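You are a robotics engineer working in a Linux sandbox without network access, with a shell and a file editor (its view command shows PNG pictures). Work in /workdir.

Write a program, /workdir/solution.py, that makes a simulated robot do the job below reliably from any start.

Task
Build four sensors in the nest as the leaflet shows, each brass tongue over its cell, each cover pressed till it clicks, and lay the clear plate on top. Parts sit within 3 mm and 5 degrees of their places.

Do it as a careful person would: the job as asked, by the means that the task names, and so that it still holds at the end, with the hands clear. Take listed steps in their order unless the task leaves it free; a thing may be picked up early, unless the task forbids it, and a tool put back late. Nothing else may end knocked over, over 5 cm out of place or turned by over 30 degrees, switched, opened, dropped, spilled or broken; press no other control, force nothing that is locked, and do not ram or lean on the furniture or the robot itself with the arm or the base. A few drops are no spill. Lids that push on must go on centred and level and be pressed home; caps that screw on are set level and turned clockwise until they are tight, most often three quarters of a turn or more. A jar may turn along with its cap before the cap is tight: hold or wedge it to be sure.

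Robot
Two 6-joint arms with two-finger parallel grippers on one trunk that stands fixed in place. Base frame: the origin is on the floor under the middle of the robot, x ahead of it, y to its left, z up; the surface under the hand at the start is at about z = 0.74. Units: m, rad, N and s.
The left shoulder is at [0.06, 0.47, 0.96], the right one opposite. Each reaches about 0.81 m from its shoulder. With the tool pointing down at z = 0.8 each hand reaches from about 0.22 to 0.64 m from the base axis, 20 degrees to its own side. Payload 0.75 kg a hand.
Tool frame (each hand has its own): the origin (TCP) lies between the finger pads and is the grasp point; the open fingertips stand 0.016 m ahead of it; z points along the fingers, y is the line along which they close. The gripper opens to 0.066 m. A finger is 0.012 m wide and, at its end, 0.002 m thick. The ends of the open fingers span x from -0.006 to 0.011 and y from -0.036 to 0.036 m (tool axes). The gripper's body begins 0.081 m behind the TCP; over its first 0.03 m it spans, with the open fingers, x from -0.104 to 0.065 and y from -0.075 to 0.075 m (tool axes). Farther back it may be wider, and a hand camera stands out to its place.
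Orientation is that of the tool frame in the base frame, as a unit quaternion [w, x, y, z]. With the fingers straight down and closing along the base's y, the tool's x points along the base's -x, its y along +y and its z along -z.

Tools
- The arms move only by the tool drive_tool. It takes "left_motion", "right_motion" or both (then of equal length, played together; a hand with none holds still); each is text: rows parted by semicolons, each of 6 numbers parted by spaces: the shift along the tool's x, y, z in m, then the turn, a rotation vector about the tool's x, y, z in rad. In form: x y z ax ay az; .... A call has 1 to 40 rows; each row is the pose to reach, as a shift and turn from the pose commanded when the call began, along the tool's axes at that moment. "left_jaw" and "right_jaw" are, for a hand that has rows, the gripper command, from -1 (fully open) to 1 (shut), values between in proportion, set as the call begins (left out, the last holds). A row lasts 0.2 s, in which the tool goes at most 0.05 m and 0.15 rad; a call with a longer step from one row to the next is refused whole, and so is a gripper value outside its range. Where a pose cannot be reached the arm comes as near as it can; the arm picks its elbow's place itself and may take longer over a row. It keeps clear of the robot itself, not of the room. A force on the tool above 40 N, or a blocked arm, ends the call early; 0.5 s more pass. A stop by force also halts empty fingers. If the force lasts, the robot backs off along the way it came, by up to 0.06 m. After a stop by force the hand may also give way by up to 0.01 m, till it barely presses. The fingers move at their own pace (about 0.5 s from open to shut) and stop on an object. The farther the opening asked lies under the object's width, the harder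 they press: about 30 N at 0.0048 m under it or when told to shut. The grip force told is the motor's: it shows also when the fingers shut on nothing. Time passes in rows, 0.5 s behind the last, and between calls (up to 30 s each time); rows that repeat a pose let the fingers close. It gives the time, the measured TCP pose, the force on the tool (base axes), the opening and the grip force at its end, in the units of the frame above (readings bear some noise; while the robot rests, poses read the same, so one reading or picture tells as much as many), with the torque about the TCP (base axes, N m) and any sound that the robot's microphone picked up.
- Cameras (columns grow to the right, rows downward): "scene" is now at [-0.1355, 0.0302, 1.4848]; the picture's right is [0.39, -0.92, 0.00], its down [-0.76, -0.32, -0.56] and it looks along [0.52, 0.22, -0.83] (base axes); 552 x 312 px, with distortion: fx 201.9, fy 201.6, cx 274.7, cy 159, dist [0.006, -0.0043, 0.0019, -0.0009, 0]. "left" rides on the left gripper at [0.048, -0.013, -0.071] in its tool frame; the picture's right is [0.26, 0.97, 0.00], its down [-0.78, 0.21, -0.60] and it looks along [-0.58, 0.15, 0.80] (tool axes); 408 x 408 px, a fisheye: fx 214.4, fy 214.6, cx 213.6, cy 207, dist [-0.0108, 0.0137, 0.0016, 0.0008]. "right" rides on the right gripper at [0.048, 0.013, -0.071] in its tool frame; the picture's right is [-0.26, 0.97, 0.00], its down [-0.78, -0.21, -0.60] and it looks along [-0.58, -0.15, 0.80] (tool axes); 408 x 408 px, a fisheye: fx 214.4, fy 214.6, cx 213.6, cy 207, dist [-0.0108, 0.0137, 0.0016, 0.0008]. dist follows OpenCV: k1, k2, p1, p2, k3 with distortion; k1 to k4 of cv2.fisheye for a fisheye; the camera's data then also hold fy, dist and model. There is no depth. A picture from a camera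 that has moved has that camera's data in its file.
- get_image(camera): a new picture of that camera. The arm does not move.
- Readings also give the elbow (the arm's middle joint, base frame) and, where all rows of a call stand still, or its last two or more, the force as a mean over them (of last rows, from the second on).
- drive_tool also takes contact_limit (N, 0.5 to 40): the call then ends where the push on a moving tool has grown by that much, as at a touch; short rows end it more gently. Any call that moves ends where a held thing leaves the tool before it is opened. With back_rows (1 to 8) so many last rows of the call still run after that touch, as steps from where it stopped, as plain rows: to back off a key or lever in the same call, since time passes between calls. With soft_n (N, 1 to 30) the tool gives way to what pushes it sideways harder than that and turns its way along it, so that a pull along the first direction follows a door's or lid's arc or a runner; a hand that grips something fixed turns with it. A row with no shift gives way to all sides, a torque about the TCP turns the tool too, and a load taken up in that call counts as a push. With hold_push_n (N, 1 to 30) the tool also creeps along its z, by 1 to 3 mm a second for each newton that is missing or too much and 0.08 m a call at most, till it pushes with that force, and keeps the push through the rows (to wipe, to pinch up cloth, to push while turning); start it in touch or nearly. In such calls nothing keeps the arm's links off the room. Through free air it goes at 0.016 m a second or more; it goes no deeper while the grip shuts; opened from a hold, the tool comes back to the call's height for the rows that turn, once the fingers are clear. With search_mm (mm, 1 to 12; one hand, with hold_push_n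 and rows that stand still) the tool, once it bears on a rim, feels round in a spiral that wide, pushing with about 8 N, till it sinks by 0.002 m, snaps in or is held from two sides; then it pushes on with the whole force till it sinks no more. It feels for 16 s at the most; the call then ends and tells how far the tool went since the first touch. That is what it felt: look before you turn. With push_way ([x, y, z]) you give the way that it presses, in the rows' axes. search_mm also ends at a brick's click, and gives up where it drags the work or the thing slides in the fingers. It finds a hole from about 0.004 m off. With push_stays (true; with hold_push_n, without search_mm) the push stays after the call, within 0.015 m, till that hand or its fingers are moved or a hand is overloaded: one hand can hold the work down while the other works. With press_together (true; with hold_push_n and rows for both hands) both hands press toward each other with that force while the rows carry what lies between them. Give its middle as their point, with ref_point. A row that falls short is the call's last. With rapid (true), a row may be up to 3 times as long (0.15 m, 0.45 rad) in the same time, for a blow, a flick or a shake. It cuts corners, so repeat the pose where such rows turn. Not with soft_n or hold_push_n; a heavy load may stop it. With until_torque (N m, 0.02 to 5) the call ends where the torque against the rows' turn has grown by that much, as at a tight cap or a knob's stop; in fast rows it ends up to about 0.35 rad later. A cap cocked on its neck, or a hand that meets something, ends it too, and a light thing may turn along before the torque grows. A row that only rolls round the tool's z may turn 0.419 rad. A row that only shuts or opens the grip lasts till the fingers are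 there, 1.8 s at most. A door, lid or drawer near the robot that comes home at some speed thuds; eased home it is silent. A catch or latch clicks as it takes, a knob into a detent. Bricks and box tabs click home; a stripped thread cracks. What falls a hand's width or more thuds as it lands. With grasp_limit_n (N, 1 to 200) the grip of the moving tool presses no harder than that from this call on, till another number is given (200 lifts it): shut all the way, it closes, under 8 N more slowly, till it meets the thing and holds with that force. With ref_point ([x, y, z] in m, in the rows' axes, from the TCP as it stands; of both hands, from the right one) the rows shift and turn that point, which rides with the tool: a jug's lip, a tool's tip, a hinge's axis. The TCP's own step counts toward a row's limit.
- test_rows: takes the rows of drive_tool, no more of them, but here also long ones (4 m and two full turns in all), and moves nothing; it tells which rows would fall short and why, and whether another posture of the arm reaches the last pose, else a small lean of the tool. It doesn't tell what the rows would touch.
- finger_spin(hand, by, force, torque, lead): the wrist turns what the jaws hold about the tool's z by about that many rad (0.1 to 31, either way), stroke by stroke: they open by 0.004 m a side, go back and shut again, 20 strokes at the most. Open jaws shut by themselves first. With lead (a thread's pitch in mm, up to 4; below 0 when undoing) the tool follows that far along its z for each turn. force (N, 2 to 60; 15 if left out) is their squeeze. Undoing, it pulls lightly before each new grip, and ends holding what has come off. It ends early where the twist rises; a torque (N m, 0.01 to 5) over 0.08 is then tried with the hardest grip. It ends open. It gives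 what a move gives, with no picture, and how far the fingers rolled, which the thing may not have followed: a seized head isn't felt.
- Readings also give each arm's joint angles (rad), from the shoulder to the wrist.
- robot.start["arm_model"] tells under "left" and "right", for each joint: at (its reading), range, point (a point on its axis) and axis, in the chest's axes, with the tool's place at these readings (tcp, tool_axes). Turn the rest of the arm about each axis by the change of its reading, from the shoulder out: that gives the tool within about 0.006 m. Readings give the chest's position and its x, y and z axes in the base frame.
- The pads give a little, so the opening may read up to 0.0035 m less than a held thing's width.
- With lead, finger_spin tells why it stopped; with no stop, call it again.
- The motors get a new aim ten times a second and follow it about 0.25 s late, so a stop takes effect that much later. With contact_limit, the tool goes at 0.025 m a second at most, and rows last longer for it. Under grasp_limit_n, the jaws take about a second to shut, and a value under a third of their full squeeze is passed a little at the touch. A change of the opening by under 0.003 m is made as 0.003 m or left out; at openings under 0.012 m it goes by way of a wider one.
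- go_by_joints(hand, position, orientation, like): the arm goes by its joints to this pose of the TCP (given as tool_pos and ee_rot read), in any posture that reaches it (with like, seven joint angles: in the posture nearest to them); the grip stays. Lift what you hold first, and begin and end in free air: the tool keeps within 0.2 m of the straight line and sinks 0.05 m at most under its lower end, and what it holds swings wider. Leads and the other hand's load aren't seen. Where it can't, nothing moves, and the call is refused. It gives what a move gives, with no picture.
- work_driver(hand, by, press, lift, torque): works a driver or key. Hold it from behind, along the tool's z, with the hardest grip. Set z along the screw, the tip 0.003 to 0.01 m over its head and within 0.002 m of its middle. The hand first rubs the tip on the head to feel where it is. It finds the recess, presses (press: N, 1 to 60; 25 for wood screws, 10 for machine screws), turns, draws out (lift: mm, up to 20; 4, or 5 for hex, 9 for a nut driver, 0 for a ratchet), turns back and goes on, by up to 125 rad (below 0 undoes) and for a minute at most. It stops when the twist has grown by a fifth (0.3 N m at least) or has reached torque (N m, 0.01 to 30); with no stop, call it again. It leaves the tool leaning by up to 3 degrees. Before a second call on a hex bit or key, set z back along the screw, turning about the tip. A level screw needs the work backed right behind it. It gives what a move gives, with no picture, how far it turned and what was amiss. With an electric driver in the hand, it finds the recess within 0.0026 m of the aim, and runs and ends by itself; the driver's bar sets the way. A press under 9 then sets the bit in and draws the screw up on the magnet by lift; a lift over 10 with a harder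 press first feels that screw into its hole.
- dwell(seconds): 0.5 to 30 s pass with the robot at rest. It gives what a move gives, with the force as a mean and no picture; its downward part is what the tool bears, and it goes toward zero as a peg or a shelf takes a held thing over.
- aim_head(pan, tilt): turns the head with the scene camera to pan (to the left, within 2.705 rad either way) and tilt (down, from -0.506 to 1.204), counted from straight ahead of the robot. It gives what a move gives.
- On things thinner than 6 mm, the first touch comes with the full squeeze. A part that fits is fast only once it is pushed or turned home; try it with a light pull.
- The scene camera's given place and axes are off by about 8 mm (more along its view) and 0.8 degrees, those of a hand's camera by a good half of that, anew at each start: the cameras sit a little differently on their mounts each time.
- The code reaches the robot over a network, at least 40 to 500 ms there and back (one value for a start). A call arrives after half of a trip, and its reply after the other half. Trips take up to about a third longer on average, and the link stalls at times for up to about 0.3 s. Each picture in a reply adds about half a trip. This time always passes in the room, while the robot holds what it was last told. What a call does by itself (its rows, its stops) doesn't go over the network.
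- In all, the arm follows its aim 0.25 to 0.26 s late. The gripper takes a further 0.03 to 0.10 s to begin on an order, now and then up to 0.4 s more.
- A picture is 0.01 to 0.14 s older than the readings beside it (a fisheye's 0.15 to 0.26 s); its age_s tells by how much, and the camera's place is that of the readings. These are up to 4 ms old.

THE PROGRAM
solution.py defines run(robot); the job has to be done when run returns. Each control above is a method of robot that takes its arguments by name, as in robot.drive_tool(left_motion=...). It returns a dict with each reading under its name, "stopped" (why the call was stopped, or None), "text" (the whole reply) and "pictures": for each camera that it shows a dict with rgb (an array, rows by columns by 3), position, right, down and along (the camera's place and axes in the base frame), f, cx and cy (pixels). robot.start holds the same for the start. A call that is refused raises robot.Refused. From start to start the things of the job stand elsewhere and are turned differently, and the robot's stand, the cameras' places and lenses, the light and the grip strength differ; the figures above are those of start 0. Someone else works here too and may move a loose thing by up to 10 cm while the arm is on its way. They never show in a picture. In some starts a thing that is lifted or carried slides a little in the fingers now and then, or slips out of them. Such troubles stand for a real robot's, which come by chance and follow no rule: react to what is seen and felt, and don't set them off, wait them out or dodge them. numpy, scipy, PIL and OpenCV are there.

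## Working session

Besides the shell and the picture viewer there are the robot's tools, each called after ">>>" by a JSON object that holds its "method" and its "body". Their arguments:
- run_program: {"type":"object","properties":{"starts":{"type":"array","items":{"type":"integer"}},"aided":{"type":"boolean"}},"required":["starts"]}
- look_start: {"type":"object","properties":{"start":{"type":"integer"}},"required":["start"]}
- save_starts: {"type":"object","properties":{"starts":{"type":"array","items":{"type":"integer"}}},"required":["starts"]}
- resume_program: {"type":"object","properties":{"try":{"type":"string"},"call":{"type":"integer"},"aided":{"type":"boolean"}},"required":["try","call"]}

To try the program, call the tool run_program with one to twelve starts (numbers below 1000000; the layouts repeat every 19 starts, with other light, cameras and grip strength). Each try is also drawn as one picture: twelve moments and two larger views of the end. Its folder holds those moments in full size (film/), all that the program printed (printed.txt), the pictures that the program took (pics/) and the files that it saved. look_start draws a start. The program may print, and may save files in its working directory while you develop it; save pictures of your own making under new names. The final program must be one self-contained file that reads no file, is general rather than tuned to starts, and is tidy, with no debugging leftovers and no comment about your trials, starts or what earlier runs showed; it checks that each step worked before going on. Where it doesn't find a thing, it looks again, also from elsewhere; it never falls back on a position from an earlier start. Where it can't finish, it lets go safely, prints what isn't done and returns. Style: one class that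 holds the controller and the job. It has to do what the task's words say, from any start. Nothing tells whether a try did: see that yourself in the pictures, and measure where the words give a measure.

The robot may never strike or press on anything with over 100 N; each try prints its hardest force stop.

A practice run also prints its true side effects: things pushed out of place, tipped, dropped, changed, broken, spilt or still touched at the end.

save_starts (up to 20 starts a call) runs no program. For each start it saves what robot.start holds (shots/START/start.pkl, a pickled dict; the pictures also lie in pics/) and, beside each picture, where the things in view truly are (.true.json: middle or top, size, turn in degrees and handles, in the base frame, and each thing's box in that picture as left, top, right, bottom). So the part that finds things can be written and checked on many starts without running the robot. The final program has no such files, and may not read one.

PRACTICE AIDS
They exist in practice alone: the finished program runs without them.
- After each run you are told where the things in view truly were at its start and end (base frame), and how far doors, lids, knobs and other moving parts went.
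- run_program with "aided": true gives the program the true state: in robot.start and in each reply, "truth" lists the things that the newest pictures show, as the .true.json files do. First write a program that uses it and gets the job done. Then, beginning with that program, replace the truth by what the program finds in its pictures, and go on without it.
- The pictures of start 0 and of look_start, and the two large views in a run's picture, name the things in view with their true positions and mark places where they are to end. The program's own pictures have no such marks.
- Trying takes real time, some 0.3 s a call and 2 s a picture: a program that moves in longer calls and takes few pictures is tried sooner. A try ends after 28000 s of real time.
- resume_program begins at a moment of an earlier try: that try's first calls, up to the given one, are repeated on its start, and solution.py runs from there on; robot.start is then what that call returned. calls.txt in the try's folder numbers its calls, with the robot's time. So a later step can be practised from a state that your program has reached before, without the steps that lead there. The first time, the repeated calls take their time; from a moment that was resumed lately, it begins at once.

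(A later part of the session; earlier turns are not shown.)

>>> {"method": "run_program", "body": {"starts": [0,5], "aided": true}}

```text
start 0: the program ran to its end; ended at 292 s after 149 calls; force stops 0; side effects: none; picture: runs/013_start0/film.png
truly, at the start (base frame, m): sensor nest middle [0.457, 0.038, 0.779], turned -88.0 degrees; sensor shell middle [0.347, 0.238, 0.763], turned -92.0 degrees; button cell middle [0.437, -0.138, 0.761], turned -88.0 degrees; radio module middle [0.394, -0.13, 0.755], turned 93.0 degrees; sensor shell middle [0.322, 0.389, 0.763], turned 139.0 degrees; button cell middle [0.439, -0.196, 0.761], turned -88.0 degrees; radio module middle [0.298, 0.075, 0.755], turned -21.0 degrees; sensor shell middle [0.452, 0.243, 0.763], turned -86.0 degrees; button cell middle [0.44, -0.254, 0.761], turned -88.0 degrees; radio module middle [0.334, -0.077, 0.755], turned 4.0 degrees; sensor shell middle [0.447, 0.388, 0.763], turned 90.0 degrees; button cell middle [0.442, -0.312, 0.761], turned -88.0 degrees; radio module middle [0.461, -0.352, 0.755], turned -172.0 degrees; weight plate middle [0.56, 0.31, 0.776], turned -88.0 degrees; snap cover middle [0.513, -0.134, 0.757], turned -48.0 degrees; snap cover middle [0.516, -0.276, 0.757], turned -88.0 degrees
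truly, at the end (base frame, m): sensor nest middle [0.457, 0.038, 0.779], turned -88.0 degrees; sensor shell middle [0.406, -0.011, 0.777], turned 92.0 degrees; button cell middle [0.437, -0.138, 0.761], turned -88.0 degrees; radio module middle [0.394, -0.13, 0.755], turned 93.0 degrees; sensor shell middle [0.403, 0.083, 0.777], turned 91.0 degrees; button cell middle [0.439, -0.196, 0.761], turned -88.0 degrees; radio module middle [0.298, 0.075, 0.755], turned -21.0 degrees; sensor shell middle [0.452, 0.243, 0.763], turned -86.0 degrees; button cell middle [0.44, -0.254, 0.761], turned -88.0 degrees; radio module middle [0.334, -0.077, 0.755], turned 4.0 degrees; sensor shell middle [0.509, 0.086, 0.777], turned -89.0 degrees; button cell middle [0.442, -0.312, 0.761], turned -88.0 degrees; radio module middle [0.461, -0.352, 0.755], turned -172.0 degrees; weight plate middle [0.56, 0.31, 0.776], turned -88.0 degrees; snap cover middle [0.513, -0.134, 0.757], turned -48.0 degrees; snap cover middle [0.516, -0.276, 0.757], turned -88.0 degrees
mount left score 0.74 [ 0.4 -1.2  2.  -3.9 -2.   0.1] [0.12 0.11 0.17 2.57 2.09 2.07]
mount right score 0.71 [-8.1 -3.9  0.6 -1.8 -7.9 -0.7] [0.11 0.11 0.15 2.33 2.08 1.62]
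calib rms 0.70 [8, 7] nest [0.4607 0.0308 0.7651] 90.4
Traceback (most recent call last):
  File "solution.py", line 1489, in run
    try: _Dev(t).run()
         ~~~~~~~~~~~^^
  File "solution.py", line 1410, in run
    self.work()
    ~~~~~~~~~^^
  File "solution.py", line 1404, in work
    self.install(*step)
    ~~~~~~~~~~~~^^^^^^^
  File "solution.py", line 1465, in install
    return super().install(kind, pockets)
           ~~~~~~~~~~~~~~~^^^^^^^^^^^^^^^
  File "solution.py", line 1393, in install
    self.pick(plan)
    ~~~~~~~~~^^^^^^
  File "solution.py", line 1270, in pick
    self.relocate(views, part, 8 * MM)
    ~~~~~~~~~~~~~^^^^^^^^^^^^^^^^^^^^^
  File "solution.py", line 1449, in relocate
    T0 = part.T; r = super().relocate(views, part, radius)
                     ~~~~~~~~~~~~~~~~^^^^^^^^^^^^^^^^^^^^^
  File "solution.py", line 1143, in relocate
    raise Mishap(f"the {part.kind} is not where it was")
<run_path>.Mishap: the shell is not where it was

real 142 s cpu 25

start 5: the program ran to its end; ended at 604 s after 327 calls; force stops 0; side effects: set cell1 is still touched; picture: runs/013_start5/film.png
truly, at the start (base frame, m): sensor nest middle [0.458, 0.002, 0.779], turned -88.0 degrees; sensor shell middle [0.346, 0.201, 0.763], turned -92.0 degrees; button cell middle [0.441, -0.174, 0.761], turned -88.0 degrees; radio module middle [0.315, -0.336, 0.755], turned 8.0 degrees; sensor shell middle [0.34, 0.322, 0.763], turned 39.0 degrees; button cell middle [0.443, -0.232, 0.761], turned -88.0 degrees; radio module middle [0.578, -0.162, 0.755], turned -129.0 degrees; sensor shell middle [0.45, 0.207, 0.763], turned -86.0 degrees; button cell middle [0.445, -0.29, 0.761], turned -88.0 degrees; radio module middle [0.394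, -0.338, 0.755], turned -164.0 degrees; sensor shell middle [0.457, 0.338, 0.763], turned -177.0 degrees; button cell middle [0.448, -0.348, 0.761], turned -88.0 degrees; radio module middle [0.309, -0.224, 0.755], turned 105.0 degrees; weight plate middle [0.557, 0.276, 0.776], turned -88.0 degrees; snap cover middle [0.319, -0.031, 0.757], turned -122.0 degrees; snap cover middle [0.521, -0.311, 0.757], turned -88.0 degrees
truly, at the end (base frame, m): sensor nest middle [0.459, 0.002, 0.779], turned -88.0 degrees; sensor shell middle [0.408, -0.047, 0.777], turned 92.0 degrees; button cell middle [0.441, -0.174, 0.761], turned -88.0 degrees; radio module middle [0.315, -0.336, 0.755], turned 8.0 degrees; sensor shell middle [0.511, 0.05, 0.777], turned -88.0 degrees; button cell middle [0.429, -0.063, 0.784], turned -25.0 degrees; radio module middle [0.578, -0.162, 0.755], turned -129.0 degrees; sensor shell middle [0.514, -0.043, 0.777], turned -87.0 degrees; button cell middle [0.445, -0.29, 0.761], turned -88.0 degrees; radio module middle [0.394, -0.338, 0.755], turned -164.0 degrees; sensor shell middle [0.403, 0.047, 0.777], turned 92.0 degrees; radio module middle [0.309, -0.224, 0.755], turned 105.0 degrees; weight plate middle [0.557, 0.276, 0.776], turned -88.0 degrees; snap cover middle [0.319, -0.031, 0.757], turned -122.0 degrees; snap cover middle [0.521, -0.311, 0.757], turned -88.0 degrees; snap cover middle [0.592, 0.07, 0.757], turned -12.0 degrees
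mount left score 0.83 [ 4.8  6.4 -6.3 -4.2 -2.2  1.9] [0.12 0.11 0.17 2.72 2.15 2.18]
mount right score 0.74 [  9.5  -0.6 -10.5  -4.7   8.5   4.2] [0.12 0.12 0.19 3.05 2.42 2.52]
calib rms 0.79 [8, 8] nest [0.4563 0.0054 0.7638] 92.6
Traceback (most recent call last):
  File "solution.py", line 1489, in run
    try: _Dev(t).run()
         ~~~~~~~~~~~^^
  File "solution.py", line 1410, in run
    self.work()
    ~~~~~~~~~^^
  File "solution.py", line 1404, in work
    self.install(*step)
    ~~~~~~~~~~~~^^^^^^^
  File "solution.py", line 1465, in install
    return super().install(kind, pockets)
           ~~~~~~~~~~~~~~~^^^^^^^^^^^^^^^
  File "solution.py", line 1397, in install
    self.insert(plan.arm, plan.pocket)
    ~~~~~~~~~~~^^^^^^^^^^^^^^^^^^^^^^^
  File "solution.py", line 1337, in insert
    raise Mishap(f"the {part.kind} does not go in")
<run_path>.Mishap: the cell does not go in

real 344 s cpu 32
```

```bash
cd /workdir; ls; ls runs | tail -20; wc -l src/*.py dev/*.py
```

```text
dev
pics
runs
shots
solution.py
src
start0
tmp
002_start1
003_start0
004_start0
005_start0
006_start0
007_start0
007_start3
008_start0
008_start1
009_start0
010_start0
010_start5
010_start7
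010_start9
011_start0
011_start5
012_start0
013_start0
013_start5
   144 src/a_geom.py
   170 src/b_shape.py
   203 src/c_vis.py
   178 src/d_find.py
   113 src/e_plan.py
   273 src/f_ctl.py
   333 src/g_job.py
    76 dev/base.py
     7 dev/build.py
  1414 dev/core.py
    32 dev/hooks.py
    56 dev/mdl.py
    19 dev/mont.py
    31 dev/reach.py
    54 dev/rp.py
    19 dev/t1.py
    27 dev/t2.py
    28 dev/t3.py
    20 dev/t4.py
    18 dev/t5.py
    14 dev/t6.py
    21 dev/t7.py
    14 dev/t8.py
    12 dev/t9.py
    30 dev/tplan.py
    10 dev/v1.py
    10 dev/v10.py
    11 dev/v2.py
    13 dev/v3.py
    14 dev/v4.py
    20 dev/v5.py
    10 dev/v6.py
    17 dev/v7.py
    13 dev/v8.py
    16 dev/v9.py
    55 dev/vis0.py
   197 dev/vis1.py
    37 dev/wrap.py
    16 dev/x_descent.py
    20 dev/x_descent2.py
     9 dev/x_views.py
  3774 total
```

```bash
cd /workdir; cat runs/013_start5/log.txt | cut -c1-220 | tail -150
```

```text
  74 home n=2 [-0.8 -0.4 -0.6 -0.7 -0.4 -0.4]
  76 held shell 0.49 339 [-0.0  0.0  0.0  4.6  2.3 -1.7] sd [0.0 0.0 0.1 4.9 3.1 1.6] gap 32.8
  76 nest [ 0.3  0.3 -0.5 -0.3  0.1 -0.3]
  76 DOWN? False [ 0.5  0.0  3.5  0.5 -0.3  4.1]
  80 home n=3 [ 0.2 -0.5 -0.3  0.1 -0.6 -0.1]
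  82 held shell 0.46 339 [0.0 0.0 0.1 1.8 0.0 0.4] sd [0.1 0.0 0.1 4.9 3.2 1.6] gap 32.8
  82 nest [-0.2 -0.0  0.3 -1.4  0.7  0.6]
  82 DOWN? False [0.8 0.9 3.1 0.8 0.8 3.8]
  89 home n=6 [-0.0 -0.1  0.1 -0.1 -0.1  0.8]
  91 held shell 0.49 339 [-0.1 -0.0 -0.1  0.5 -1.5 -1.4] sd [0.0 0.0 0.1 4.9 3.0 1.6] gap 32.8
  91 nest [-0.0 -0.2 -0.1  0.0 -0.3  2.4]
  91 DOWN? False [-0.3 -0.1  3.3 -0.4 -0.3  4.0]
  98 home n=6 [ 0.3 -0.7  1.4  0.3 -0.7  2.2]
 100 held shell 0.49 339 [ 0.1  0.0  0.1  2.2 -1.6  0.4] sd [0.0 0.0 0.1 4.8 3.0 1.6] gap 32.8
 100 nest [ 0.0  0.3 -0.0  1.6 -0.4 -1.3]
 100 DOWN? False [0.3 0.5 3.8 0.3 0.6 4.9]
 104 home n=3 [-0.1  0.4  0.4 -0.1  0.4  1.1]
 106 held shell 0.51 339 [-0.1 -0.0 -0.2  0.1  2.1 -0.8] sd [0.0 0.0 0.1 4.9 3.0 1.6] gap 32.8
 106 nest [ 0.1 -0.2 -0.3 -1.5  0.3  0.4]
 106 DOWN? False [-0.4 -0.2  3.2 -0.4 -0.2  3.9]
 109 home n=2 [-0.1  0.5 -1.5 -0.3  0.5 -0.2]
 111 held shell 0.47 339 [ 0.0  0.0  0.1 -1.0  2.4 -0.1] sd [0.1 0.0 0.1 5.0 3.2 1.6] gap 32.8
 111 nest [-0.1 -0.3  0.2 -0.2 -0.7 -0.4]
 111 DOWN? False [ 0.8 -0.2  3.4  0.8 -0.2  4.2]
 117 home n=5 [-0.4  0.9 -1.4 -0.5  0.9 -0.7]
 119 held shell 0.47 339 [ 0.0 -0.0  0.0 -1.6 -2.2  1.1] sd [0.1 0.0 0.1 5.0 3.1 1.7] gap 32.8
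 119 nest [-0.3  0.2  0.2  1.2 -0.1 -1.4]
 119 DOWN? True [0.9 1.0 1.7 0.9 1.0 2.9]
 124 nest [-0.0  0.5  0.4  1.5 -4.9  4.4]
 124 shell 1 0.50 277 [ 0.7  0.2  0.1 -0.1  0.2 -5.8]
 124 SEATED shell 1 0.50 [ 0.9  0.2  0.8 -2.7  3.9 -3.3]
 124 PLAN shell 3 left  lean -9 cost 0.5 [347.5 308.9 751.1] slope 0
 128 relocate shell 0.53 [-0.1  1.0  0.7  7.4 -0.5  0.2]
 130 relocate shell 0.48 [-0.1 -0.0  0.1 -4.1 -2.8 -1.0]
 131 home n=1 [ 1.2 -0.2  2.6  1.4 -0.0  2.8]
 134 home n=3 [ 0.8  0.4  0.0  0.8  0.4 -0.1]
 140 held shell 0.58 333 [-0.4  0.0 -0.3  0.1  0.9  1.8] sd [0.0 0.0 0.1 5.2 3.4 1.4] gap 32.8
 140 nest [ 0.6  1.3 -0.6  1.6  1.7  0.7]
 142 held shell 0.58 333 [-0.0 -0.0 -0.0  1.8  0.7 -0.2] sd [0.0 0.0 0.1 5.3 3.3 1.4] gap 32.8
 142 nest [ 0.2  0.4  0.1  0.2  0.9 -1.7]
 148 home n=6 [ 1.1 -0.5 -0.4  1.4 -0.4 -0.8]
 150 held shell 0.52 333 [ 0.0  0.0  0.1  2.3  4.1 -1.4] sd [0.0 0.1 0.1 5.9 3.9 1.5] gap 32.8
 150 nest [-0.1 -0.4  0.1 -2.4 -1.4  2.7]
 150 DOWN? True [0.3 0.9 2.2 0.3 1.0 1.6]
 155 nest [-0.3 -0.1 -0.4  2.6 -2.1 -3.4]
 155 shell 3 0.51 254 [ 0.1  1.0  0.0 -0.0  0.0  2.1]
 155 SEATED shell 3 0.52 [  0.6   1.2   1.4   9.9 -12.5   3.5]
 155 PLAN shell 0 left  lean -14 cost 0.7 [320.1 204.4 750.8] slope 0
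 159 relocate shell 0.46 [-1.0  0.4  1.0  2.3  8.3 -2.2]
 161 relocate shell 0.45 [-0.0 -0.0  0.1 -1.5  5.0  2.7]
 162 home n=1 [-0.3  0.8  1.7 -0.3  0.5  1.6]
 164 home n=2 [-0.0  0.6  0.9 -0.0  1.0  0.9]
 170 held shell 0.41 334 [ 0.2  0.1 -0.7 -2.7 -1.9 -3.6] sd [0.0 0.1 0.1 6.0 4.9 1.9] gap 32.8
 170 nest [ 1.4 -1.6 -0.3 -4.4  3.1  3.6]
 172 held shell 0.42 334 [-0.0  0.0 -0.0 -1.7  3.1  1.8] sd [0.0 0.1 0.1 6.0 4.8 2.0] gap 32.8
 172 nest [ 0.1 -0.2  0.5  2.1  1.7 -1.0]
 174 home n=2 [ 0.2  0.0 -0.4 -0.1  0.0 -0.3]
 176 held shell 0.39 335 [ 0.0  0.0  0.5 -1.4 -3.0  0.4] sd [0.0 0.1 0.1 6.3 5.3 1.9] gap 32.8
 176 nest [-0.0  0.2 -0.2  0.9  1.2  1.3]
 176 DOWN? True [-0.1  0.1  2.9 -0.1 -0.4  3.0]
 181 nest [-0.5 -0.3 -0.2 -1.4  0.6 -2.3]
 181 shell 0 0.34 273 [-0.3 -0.4  0.0  0.0 -0.1 -6.4]
 181 SEATED shell 0 0.38 [ -0.7  -0.4   1.7 -15.3  13.7  -7.8]
 181 PLAN shell 2 left  lean -29 cost 1.1 [426.3 209.8 751.4] slope 1
 185 relocate shell 0.44 [-1.5 -1.0  1.0 11.3 27.6  6.6]
 187 relocate shell 0.44 [-0.2  0.0 -0.1 -1.7  0.9 -0.6]
 188 home n=1 [ 0.6 -0.8  2.0  0.6 -0.8  1.8]
 190 home n=2 [-0.0 -0.4  1.1 -0.0 -0.3  1.0]
 196 held shell 0.41 325 [  1.0   0.2   0.4   7.3 -13.7  -5.3] sd [0.1 0.1 0.1 5.8 4.6 1.8] gap 32.8
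 196 nest [ 0.1  1.3  0.1  2.8 -3.3  3.5]
 198 held shell 0.40 326 [ 0.1  0.0 -0.0  3.4  7.3  1.6] sd [0.1 0.1 0.2 5.7 4.9 1.8] gap 32.8
 198 nest [-0.2  0.4  0.2  1.5  1.4 -0.1]
 200 home n=2 [-0.6  0.4 -0.1 -0.5  0.4 -1.2]
 202 held shell 0.38 328 [  0.2   0.0   0.5   3.4 -28.4   1.3] sd [0.1 0.1 0.2 6.1 5.8 1.9] gap 32.8
 202 nest [ 0.1 -0.0 -0.1 -1.9  1.1  1.9]
 202 DOWN? True [-0.6  0.1  1.0 -0.6  0.9  2.0]
 207 nest [-0.3 -0.4  0.1  2.5 -5.1 -3.6]
 207 shell 2 0.36 235 [-0.1  0.6  0.0 -0.1 -0.0 17.6]
 207 SEATED shell 2 0.40 [-0.0  0.7  1.4  7.2 -9.8 18.0]
 234 PLAN cell 0 right  lean -4 cost 0.0 [ 441.1 -229.7  758.4] slope 0
 238 relocate cell 0.68 [ 1.6 -0.4 -1.4  2.1 -2.1  5.2]
 240 relocate cell 0.59 [-0.2 -0.1  1.7  1.3  0.0  5.8]
 241 home n=1 [-0.6 -0.5  0.6 -0.7 -0.5  0.8]
 244 home n=3 [0.4 0.5 0.0 0.4 0.5 0.2]
 250 held cell 0.53 37 [ -0.2   0.1   2.9  -1.1 -96.2  -0.2] sd [ 0.3  0.2  0.8  7.9 27.1  8.0] gap 23.0
 250 nest [ -0.4  -1.3  -0.3 -12.8  -0.9  -3.2]
 250 shell 0 0.38 157 [ -0.5  -0.4   0.1   0.1  -0.2 -10.0]
 252 held cell 0.45 37 [  0.4   0.0  -0.4  -1.1 -10.3  -0.1] sd [ 0.3  0.2  0.7  7.9 27.8  8.0] gap 23.0
 252 nest [ 0.2 -0.1  0.1  3.0 -0.7  0.4]
 252 shell 0 0.32 141 [-0.5 -0.6  0.1  0.1 -0.2 -9.1]
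 254 home n=2 [ 0.1 -0.7 -1.1  0.2 -0.7 -1.0]
 256 held cell 0.68 37 [ 0.6 -0.5 -0.9  2.7 77.2  0.2] sd [ 0.4  0.1  0.8  7.7 23.3  8.0] gap 23.0
 256 nest [ 0.0 -0.0  0.3  1.7  1.8 -1.6]
 256 shell 0 0.33 125 [ -0.2  -0.5   0.2   0.1  -0.3 -11.2]
 256 DOWN? False [-0.3 -0.9  2.8 -0.4 -1.0  1.1]
 261 home n=4 [ 0.3  0.3  1.6  0.2  0.2 -0.1]
 263 held cell 0.67 37 [-0.1 -0.1  0.2  1.7 13.7  0.2] sd [ 0.4  0.1  0.8  7.7 22.8  8.0] gap 23.0
 263 nest [-0.1  0.1 -0.5 -0.1  2.3  1.6]
 263 shell 0 0.30 132 [ 0.1 -0.4  0.2  0.1 -0.4 -7.1]
 263 DOWN? False [-0.7  0.5  2.9 -0.8  0.4  0.9]
 267 home n=3 [-0.1 -0.6  0.0 -0.2 -0.7 -2.0]
 269 held cell 0.68 37 [-0.1  0.0  0.1  1.8  7.7  0.1] sd [ 0.5  0.1  0.8  7.7 22.5  8.0] gap 23.0
 269 nest [ 0.3 -0.1  0.3  1.1 -1.8 -1.0]
 269 shell 0 0.36 149 [ 0.1 -0.6  0.3  0.1 -0.7 -5.3]
 269 DOWN? False [-0.9  0.8  3.1 -1.1  0.9  0.8]
 273 home n=3 [ 0.2  0.4  1.7  0.1  0.3 -0.4]
 275 held cell 0.68 37 [-0.1  0.0  0.2  1.6  1.9  0.2] sd [ 0.4  0.1  0.8  7.6 22.5  8.0] gap 23.0
 275 nest [-0.1 -0.2  0.1 -2.3  0.1  1.1]
 275 shell 0 0.32 111 [ 0.8 -0.3  0.4  0.1 -0.8 -4.3]
 275 DOWN? False [-0.5  0.1  3.2 -0.6  0.2  1.1]
 278 home n=2 [ 0.1  0.4  1.1  0.1  0.3 -1.1]
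 280 held cell 0.69 37 [-0.0  0.0  0.1  1.5  1.8  0.2] sd [ 0.4  0.1  0.8  7.6 22.3  7.9] gap 23.0
 280 nest [-0.1  0.3  0.2  0.4 -1.7  0.0]
 280 shell 0 0.39 157 [ 0.8 -0.3  0.4  0.0 -1.0 -0.9]
 280 DOWN? False [-1.0 -0.1  3.5 -1.1 -0.2  1.1]
 286 home n=5 [ 0.4  0.1  1.6  0.4  0.0 -0.6]
 288 held cell 0.68 37 [-0.2  0.0  0.3  1.6  4.3  0.2] sd [ 0.4  0.1  0.8  7.6 22.0  8.0] gap 23.0
 288 nest [ 0.1 -0.4 -0.5  0.3  1.8 -1.5]
 288 shell 0 0.40 145 [ 0.7 -0.5  0.5  0.0 -1.1  0.6]
 288 DOWN? False [-0.3 -0.4  3.6 -0.4 -0.3  1.2]
 294 home n=5 [ 0.5  0.6  0.5  0.6  0.5 -1.7]
 296 held cell 0.66 37 [-0.1 -0.0  0.1  1.6 -1.9  0.2] sd [ 0.4  0.1  0.8  7.6 22.5  8.0] gap 23.0
 296 nest [ 0.0 -0.0 -0.2 -1.1  0.6  0.7]
 296 shell 0 0.38 161 [ 0.7 -0.5  0.5 -0.0 -1.2  0.5]
 296 DOWN? False [-0.3 -0.2  3.6 -0.4 -0.2  1.4]
 299 home n=2 [-0.4 -0.4  0.2 -0.4 -0.5 -2.1]
 301 held cell 0.70 37 [ 0.0  0.0 -0.0  1.0  3.6  0.2] sd [ 0.4  0.1  0.8  7.6 21.7  8.0] gap 23.0
 301 nest [ 0.3  0.3  0.8  1.0 -1.2  1.6]
 301 shell 0 0.40 156 [ 0.7 -0.6  0.6 -0.1 -1.4  2.0]
 301 DOWN? False [-0.2 -0.3  3.7 -0.3 -0.3  1.4]
 305 home n=3 [-0.4 -0.7  1.6 -0.4 -0.8 -0.7]
 307 held cell 0.68 37 [-0.2  0.1  0.3  1.0  4.9  0.1] sd [ 0.4  0.1  0.8  7.6 21.7  8.0] gap 23.0
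 307 nest [-0.1 -0.4 -0.8 -2.1  0.1 -2.3]
 307 shell 0 0.44 155 [ 0.7 -0.1  0.6 -0.1 -1.6  1.8]
 307 DOWN? False [ 2.6 -1.7  6.8  2.5 -1.6  4.5]
 311 home n=3 [ 0.0 -0.5  1.0  0.0 -0.6 -1.7]
 313 held cell 0.70 37 [ 0.0  0.0 -0.1  1.4  3.0  0.1] sd [ 0.4  0.1  0.8  7.6 21.7  8.0] gap 23.0
 313 nest [-0.2  0.2  0.1  0.4  1.3  1.1]
 313 shell 0 0.40 160 [ 0.7 -0.1  0.7 -0.2 -1.8  2.2]
 313 DOWN? False [-0.9 -0.6  4.0 -1.0 -0.6  1.3]
 316 home n=2 [-0.2  0.0  2.3 -0.2 -0.1 -0.3]
 318 held cell 0.69 37 [ 0.0 -0.0 -0.1  0.7 -0.9  0.1] sd [ 0.4  0.1  0.8  7.6 21.8  8.0] gap 23.0
 318 nest [ 0.3  0.2  0.2  1.0 -1.7 -0.2]
 318 shell 0 0.37 152 [ 0.7  0.3  0.7 -0.2 -1.9  0.6]
 318 DOWN? False [-0.4  0.0  3.8 -0.5  0.1  1.3]
 324 home n=5 [-0.0 -0.2  0.5 -0.0 -0.4 -2.1]
 326 held cell 0.69 37 [ 0.1 -0.0 -0.1  0.7 -2.3  0.1] sd [ 0.4  0.1  0.8  7.6 22.0  8.0] gap 23.0
 326 nest [-0.1 -0.3 -0.2  0.7  2.2  1.3]
 326 shell 0 0.42 141 [ 0.6 -0.4  0.8 -0.2 -2.1  1.9]
 326 DOWN? False [-0.4 -0.1  3.5 -0.5 -0.2  1.0]
```

```bash
cd /workdir; cat src/a_geom.py src/b_shape.py
```

```text
"""Builds four sensors in the nest as the leaflet shows and lays the clear plate on top.

The arms' readings are several degrees off, so all fine work is done by sight: outline models of
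the parts are fitted to the hand cameras' pictures, and a held part is steered relative to the seat
that shows in the same picture. Poses are 4 x 4 matrices; units are m, rad, N and s.
"""
from functools import lru_cache
from types import SimpleNamespace as Record

import cv2
import numpy as np
from scipy.optimize import least_squares
from scipy.spatial.transform import Rotation

MM = 0.001
DEG = np.pi / 180
UP = np.array([0.0, 0.0, 1.0])


# ---------------------------------------------------------------- poses

def pose(place=(0, 0, 0), turn=(0, 0, 0)):
    """The pose with this place and this rotation vector or matrix."""
    T = np.eye(4)
    T[:3, :3] = turn if np.ndim(turn) == 2 else cv2.Rodrigues(np.array(turn, float))[0]
    T[:3, 3] = place
    return T


def about(axis, angle):
    """A turn about the x, y or z axis (0, 1, 2)."""
    T, a, b = np.eye(4), (axis + 1) % 3, (axis + 2) % 3
    T[a, a] = T[b, b] = np.cos(angle)
    T[b, a] = np.sin(angle)
    T[a, b] = -T[b, a]
    return T


def flat(x, y, z, yaw=0.0):
    return pose((x, y, z)) @ about(2, yaw)


def raised(T, height):
    return pose(UP * height) @ T


def inverse(T):
    return pose(-T[:3, 3] @ T[:3, :3], T[:3, :3].T)


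def apply(T, points):
    return np.asarray(points) @ T[:3, :3].T + T[:3, 3]


def change(start, end):
    """The shift and rotation vector that lead from one pose to another, in the first one's axes."""
    T = inverse(start) @ end
    return np.r_[T[:3, 3], Rotation.from_matrix(T[:3, :3]).as_rotvec()]


def changed(T, step):
    return T @ pose(step[:3], step[3:])


def yaw_of(T):
    return np.arctan2(T[1, 0] - T[0, 1], T[0, 0] + T[1, 1])


def slope_of(T):
    return np.arccos(np.clip(T[2, 2], -1, 1))


def levelled(T):
    return flat(*T[:3, 3], yaw_of(T))


def nearest_half_turn(T, like):
    """Of the two poses of a thing that looks the same turned by half, the one more like another."""
    return T if T[:3, 0] @ like[:3, 0] > 0 else T @ about(2, np.pi)


def norm(v):
    return np.linalg.norm(v, axis=-1)


def unit(v):
    return v / np.maximum(norm(v), 1e-12)[..., None]


# ---------------------------------------------------------------- the arms' kinematics

UPPER_ARM = np.array([0.05955, 0.0, 0.3])
FOREARM = 0.3
HAND = 0.1997
FLANGE = about(1, np.pi / 2)
DOWN = about(1, np.pi)
WRIST_REACH = 0.600
JOINT_LOW = np.array([-2.9, -1.7, 0.3, -2.0, 0.3, -2.97])
JOINT_HIGH = np.array([2.9, 1.15, 2.9, 2.0, 2.12, 2.97])


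def tool_pose(arm, q):
    T = pose(arm.shoulder) @ about(2, arm.side * q[0]) @ about(1, q[1]) @ pose(UPPER_ARM)
    T = T @ about(1, q[2] - np.pi / 2) @ pose((FOREARM, 0, 0))
    T = T @ about(0, arm.side * q[3]) @ about(1, q[4]) @ about(0, arm.side * q[5])
    return T @ pose((HAND, 0, 0)) @ FLANGE


def joints_for(arm, T):
    """Joint angles (elbow up) for one tool pose or a stack of them; beyond reach the elbow is straight."""
    wrist = T[..., :3, 3] - HAND * T[..., :3, 2] - arm.shoulder
    d, upper = norm(wrist), norm(UPPER_ARM)
    heading = np.arctan2(wrist[..., 1], wrist[..., 0])
    rise = np.arcsin(wrist[..., 2] / d)
    first = rise + np.arccos(np.clip((upper ** 2 + d ** 2 - FOREARM ** 2) / (2 * upper * d), -1, 1))
    second = rise - np.arccos(np.clip((FOREARM ** 2 + d ** 2 - upper ** 2) / (2 * FOREARM * d), -1, 1))
    lift = np.arctan2(UPPER_ARM[2], UPPER_ARM[0]) - first
    along = np.stack([np.cos(heading) * np.cos(second), np.sin(heading) * np.cos(second), np.sin(second)], -1)
    across = np.stack([-np.sin(heading), np.cos(heading), 0 * heading], -1)
    M = np.stack([along, across, np.cross(along, across)], -2) @ T[..., :3, :3] @ FLANGE[:3, :3].T
    return np.stack([arm.side * heading, lift, np.pi / 2 - second - lift,
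                     arm.side * np.arctan2(M[..., 1, 0], -M[..., 2, 0]), np.arccos(np.clip(M[..., 0, 0], -1, 1)),
                     arm.side * np.arctan2(M[..., 0, 1], M[..., 0, 2])], -1)


def stretch(arm, T):
    """The distance from the shoulder to the wrist."""
    return norm(T[..., :3, 3] - HAND * T[..., :3, 2] - arm.shoulder)


def reachable(arm, T, spare=0.0):
    q = joints_for(arm, T) - arm.offset
    bend = q[..., 2] - np.arctan2(UPPER_ARM[0], UPPER_ARM[2])
    span = (norm(UPPER_ARM) + FOREARM) * np.cos(bend / 2)
    within = ((q > JOINT_LOW + 10 * spare) & (q < JOINT_HIGH - 10 * spare)).all(-1)
    return within & (np.maximum(span, stretch(arm, T)) < WRIST_REACH - spare)


def jacobian(arm, q, point):
    """How each joint shifts a point of the tool (rows 0 to 2) and turns it (rows 3 to 5), in base axes."""
    T = tool_pose(arm, q) @ pose(point)
    J = np.array([change(T, tool_pose(arm, q + step) @ pose(point)) for step in np.eye(6) * 1e-5]).T * 1e5
    return np.vstack([T[:3, :3] @ J[:3], T[:3, :3] @ J[3:]])


# ---------------------------------------------------------------- shapes (given in mm)
# A shape is a set of convex solids and of points along their edges. Each point knows the way its
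# edge runs, the two faces that meet there, how well it shows as an outline (rim) and as an inner
# edge (crease), and, if that is known, how the colour changes across it going outward (tint).

RED, GOLD, DARK = (-0.7, 0.7, 0.3), (-0.7, -0.2, 0.9), (0.4, 0.4, 0.4)
FIELDS = ("at", "way", "face", "other", "out", "rim", "crease", "length", "tint")


def oblong(x0, x1, y0, y1, radius=0.0):
    corners = np.array([[x1, y1], [x0, y1], [x0, y0], [x1, y0]], float)
    if not radius:
        return corners
    centres = corners - radius * np.sign(corners - corners.mean(0))
    angles = (np.arange(4)[:, None] + np.linspace(0, 1, 5)) * np.pi / 2
    return (centres[:, None] + radius * np.stack([np.cos(angles), np.sin(angles)], -1)).reshape(-1, 2)


def circle(radius, x=0.0, sides=24):
    angles = np.arange(sides) * 2 * np.pi / sides
    return radius * (1 + 3.3 / sides ** 2) * np.c_[np.cos(angles), np.sin(angles)] + (x, 0)


def ring(outline, z):
    return np.c_[outline, np.full(len(outline), z)]


def edge_points(start, end, face, other, rim, crease, tint, spacing):
    length = norm(end - start)
    count = np.maximum(1, np.round(length / (spacing * MM))).astype(int)
    i = np.repeat(np.arange(len(start)), count)
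    share = (np.arange(len(i)) - np.repeat(np.cumsum(count) - count, count) + 0.5) / count[i]
    return Record(at=start[i] + (end - start)[i] * share[:, None], way=unit(end - start)[i], face=face[i],
                  other=other[i], out=unit(face + other)[i], rim=np.full(len(i), float(rim)),
                  crease=(crease * np.ones(len(start)))[i], length=(length / count)[i],
                  tint=np.tile(np.array(tint, float), (len(i), 1)), solids=[])


def loft(rings, T=np.eye(4), rim=1.0, crease=0.5, tint=(0, 0, 0), spacing=2.0):
    """The convex solid between two rings of corners."""
    V = np.array([apply(T, r * MM) for r in rings])
    W = np.roll(V, -1, 1)
    sides = unit(np.cross(W[1] - V[0], V[1] - W[0]))
    bottom, top = (np.tile(sign * unit(np.cross(V[k], W[k]).sum(0)), (len(sides), 1)) for k, sign in ((0, -1), (1, 1)))
    face, other = np.vstack([bottom, sides, sides]), np.vstack([sides, top, np.roll(sides, 1, 0)])
    shape = edge_points(np.vstack([V[0], V[1], V[0]]), np.vstack([W[0], W[1], V[1]]), face, other,
                        rim, ((face * other).sum(1) < 0.8) * crease * rim, tint, spacing)
    normals, corners = np.vstack([sides, bottom[:1], top[:1]]), V.reshape(-1, 3)
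    shape.solids = [Record(planes=np.c_[normals, -(corners @ normals.T).max(0)], corners=corners)]
    return shape


def prism(outline, z0, z1, T=np.eye(4), **look):
    return loft([ring(outline, z0), ring(outline, z1)], T, **look)


def mark(outline, z, T=np.eye(4), rim=2.0, tint=(0, 0, 0)):
    """A flat, coloured patch on a top face."""
    corners, up = apply(T, ring(outline, z + 0.1) * MM), np.tile(T[:3, 2], (len(outline), 1))
    shape = edge_points(corners, np.roll(corners, -1, 0), up, up, rim, rim, tint, 2.0)
    shape.out = np.cross(shape.way, T[:3, 2])
    return shape


def joined(shapes):
    return Record(solids=sum((s.solids for s in shapes), []),
                  **{name: np.concatenate([getattr(s, name) for s in shapes]) for name in FIELDS})


def moved_solids(solids, T):
    back = inverse(T)
    return [Record(planes=s.planes @ back, corners=apply(T, s.corners)) for s in solids]


def moved(shape, T):
    copy = Record(**vars(shape))
    copy.at, copy.solids = apply(T, shape.at), moved_solids(shape.solids, T)
    for name in ("way", "face", "other", "out"):
        setattr(copy, name, getattr(shape, name) @ T[:3, :3].T)
    return copy


def brackets(half_x, half_y, thick, leg, z0, z1, T, rim):
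    """Four L-shaped walls round the corners of a pocket."""
    walls = []
    for a, b in oblong(-1, 1, -1, 1):
        for along_x, along_y in ((leg, 0), (0, leg)):
            xs = sorted((a * (half_x - along_x), a * (half_x + thick)))
            ys = sorted((b * (half_y - along_y), b * (half_y + thick)))
            walls.append(prism(oblong(*xs, *ys), z0, z1, T, rim=rim))
    return walls


NEST_HEIGHT = 14 * MM
PIN_X, PIN_HEIGHT = 103 * MM, 42 * MM
POCKETS = [flat(x * 47.5 * MM, y * 33.4 * MM, 0, (1 - y) * np.pi / 2) for x, y in ((-1, 1), (1, 1), (-1, -1), (1, -1))]
ARROW = np.array([[3.9, 24.5], [3.9, 36.2], [9.3, 36.2], [0, 48.4], [-9.3, 36.2], [-3.9, 36.2], [-3.9, 24.5]])
ARROW_MIDDLE = np.array([0, 35.9 * MM, 0])


def nest_shape():
    slab = prism(oblong(-120, 120, -85, 85), -14, 0, crease=1.0, spacing=3.0)
    slab.rim, slab.crease = (weight * (slab.at[:, 2] > -0.1 * MM) for weight in (slab.rim, slab.crease))
    pieces = [slab] + [prism(circle(3.6, side * PIN_X / MM, 12), 0, PIN_HEIGHT / MM, rim=0.5) for side in (-1, 1)]
    for pocket in POCKETS:
        pieces += [mark(ARROW, 0, pocket, tint=RED)] + brackets(37, 18, 3, 13, 0, 5, pocket, 0.5)
    return joined(pieces)


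def shell_shape():
    pieces = [prism(oblong(-36, 36, -17, 17, 8), 0, 8, crease=0.3),
              prism(oblong(-33.5, 33.5, -14.5, 14.5, 5), 8, 10.7, rim=0.3),
              mark(circle(7.1, -17.5), 10.7, tint=GOLD), prism(oblong(-8.75, 8.75, 17, 21), 1, 10.7, rim=0.3)]
    pieces += [prism(oblong(13.2, 14.8, -3, 3), 10.7, 13.4, flat(-17.5 * MM, 0, 0, angle * DEG), rim=0.5)
               for angle in (45, 135, 225, 315)]
    pieces += brackets(11.75, 10.6, 1.6, 5, 10.7, 13.4, pose((14.75 * MM, 0, 0)), 0.5)
    stem = pose((0, 18.6 * MM, 7.2 * MM)) @ about(0, 0.35 - np.pi / 2)
    pieces += [prism(circle(radius, sides=12), z0, z1, stem, rim=rim, crease=0)
               for radius, z0, z1, rim in ((6.6, 2, 22, 0.7), (6.2, 22, 29.4, 0.3), (3.3, 29.4, 41, 0.7))]
    return joined(pieces)


def cell_shape():
    disc = prism(circle(12.25), 0, 5, crease=1.0)
    disc.rim *= np.where(disc.at[:, 2] > 0.1 * MM, 1.0, 0.3)
    return joined([disc])


def module_shape():
    return joined([prism(oblong(-13, 13, -11.5, 11.5), 3.2, 5.4, crease=0), prism(oblong(-11, 11, -9.7, 9.7), 0, 3.2, rim=0.1),
                   prism(oblong(-0.9, 8.9, -6.85, 6.85), 5.4, 8),
                   prism(oblong(-28, -8, -3, 3), 5.6, 6.4, crease=0, tint=GOLD)])


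def cover_shape():
    return joined([prism(oblong(-36, 36, -17, 17, 8), 0, 12, crease=0.7), mark(circle(1.8, sides=8), 12, tint=DARK)])


def plate_shape():
    sheet = prism(oblong(-114, 114, -40, 40), 0, 12, crease=1.0, spacing=4.0)
    holes = [mark(circle(5.1, side * PIN_X / MM, 12), 12, rim=1.0) for side in (-1, 1)]
    return joined([sheet, prism(circle(14), 12, 34, rim=2.0, crease=0.15)] + holes)


TIP = np.array([3.1 * MM, 0, 16 * MM])


@lru_cache(64)
def finger_shape(gap):
    """Both fingers, in tool axes."""
    pieces = []
    for side in (1, -1):
        half = gap / MM / 2
        rings = [np.array([[x1, side * (half + outer), z], [x0, side * (half + outer), z],
                           [x0, side * (half + inner), z], [x1, side * (half + inner), z]])[::side]
                 for x0, x1, inner, outer, z in ((-23.3, 19.8, 5.7, 28.1, -44), (-1.7, 7.9, 0.15, 1.9, 15.75))]
        finger = loft(rings, crease=0, tint=DARK, spacing=1.5)
        finger.rim *= finger.at[:, 2] > -40 * MM
        root = prism(oblong(-27, 27, *sorted((side * (half + 3.5), side * (half + 31.5)))), -81, -45, rim=0, spacing=5)
        pieces += [finger, root]
    return joined(pieces)


SHAPES = dict(nest=nest_shape(), shell=shell_shape(), cell=cell_shape(), module=module_shape(),
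              cover=cover_shape(), plate=plate_shape())
GRIPPER_BODY = joined([prism(oblong(*across), *along, spacing=5) for across, along in (
    ((-38, 42, -68, 68), (-115, -78)), ((38, 64, -26, 26), (-88, -63)), ((-106, -38, -44, 44), (-137, -96)))])
BODY_IN_VIEW = prism(oblong(-200, -60, -150, 150), -50, -42, spacing=100)
```

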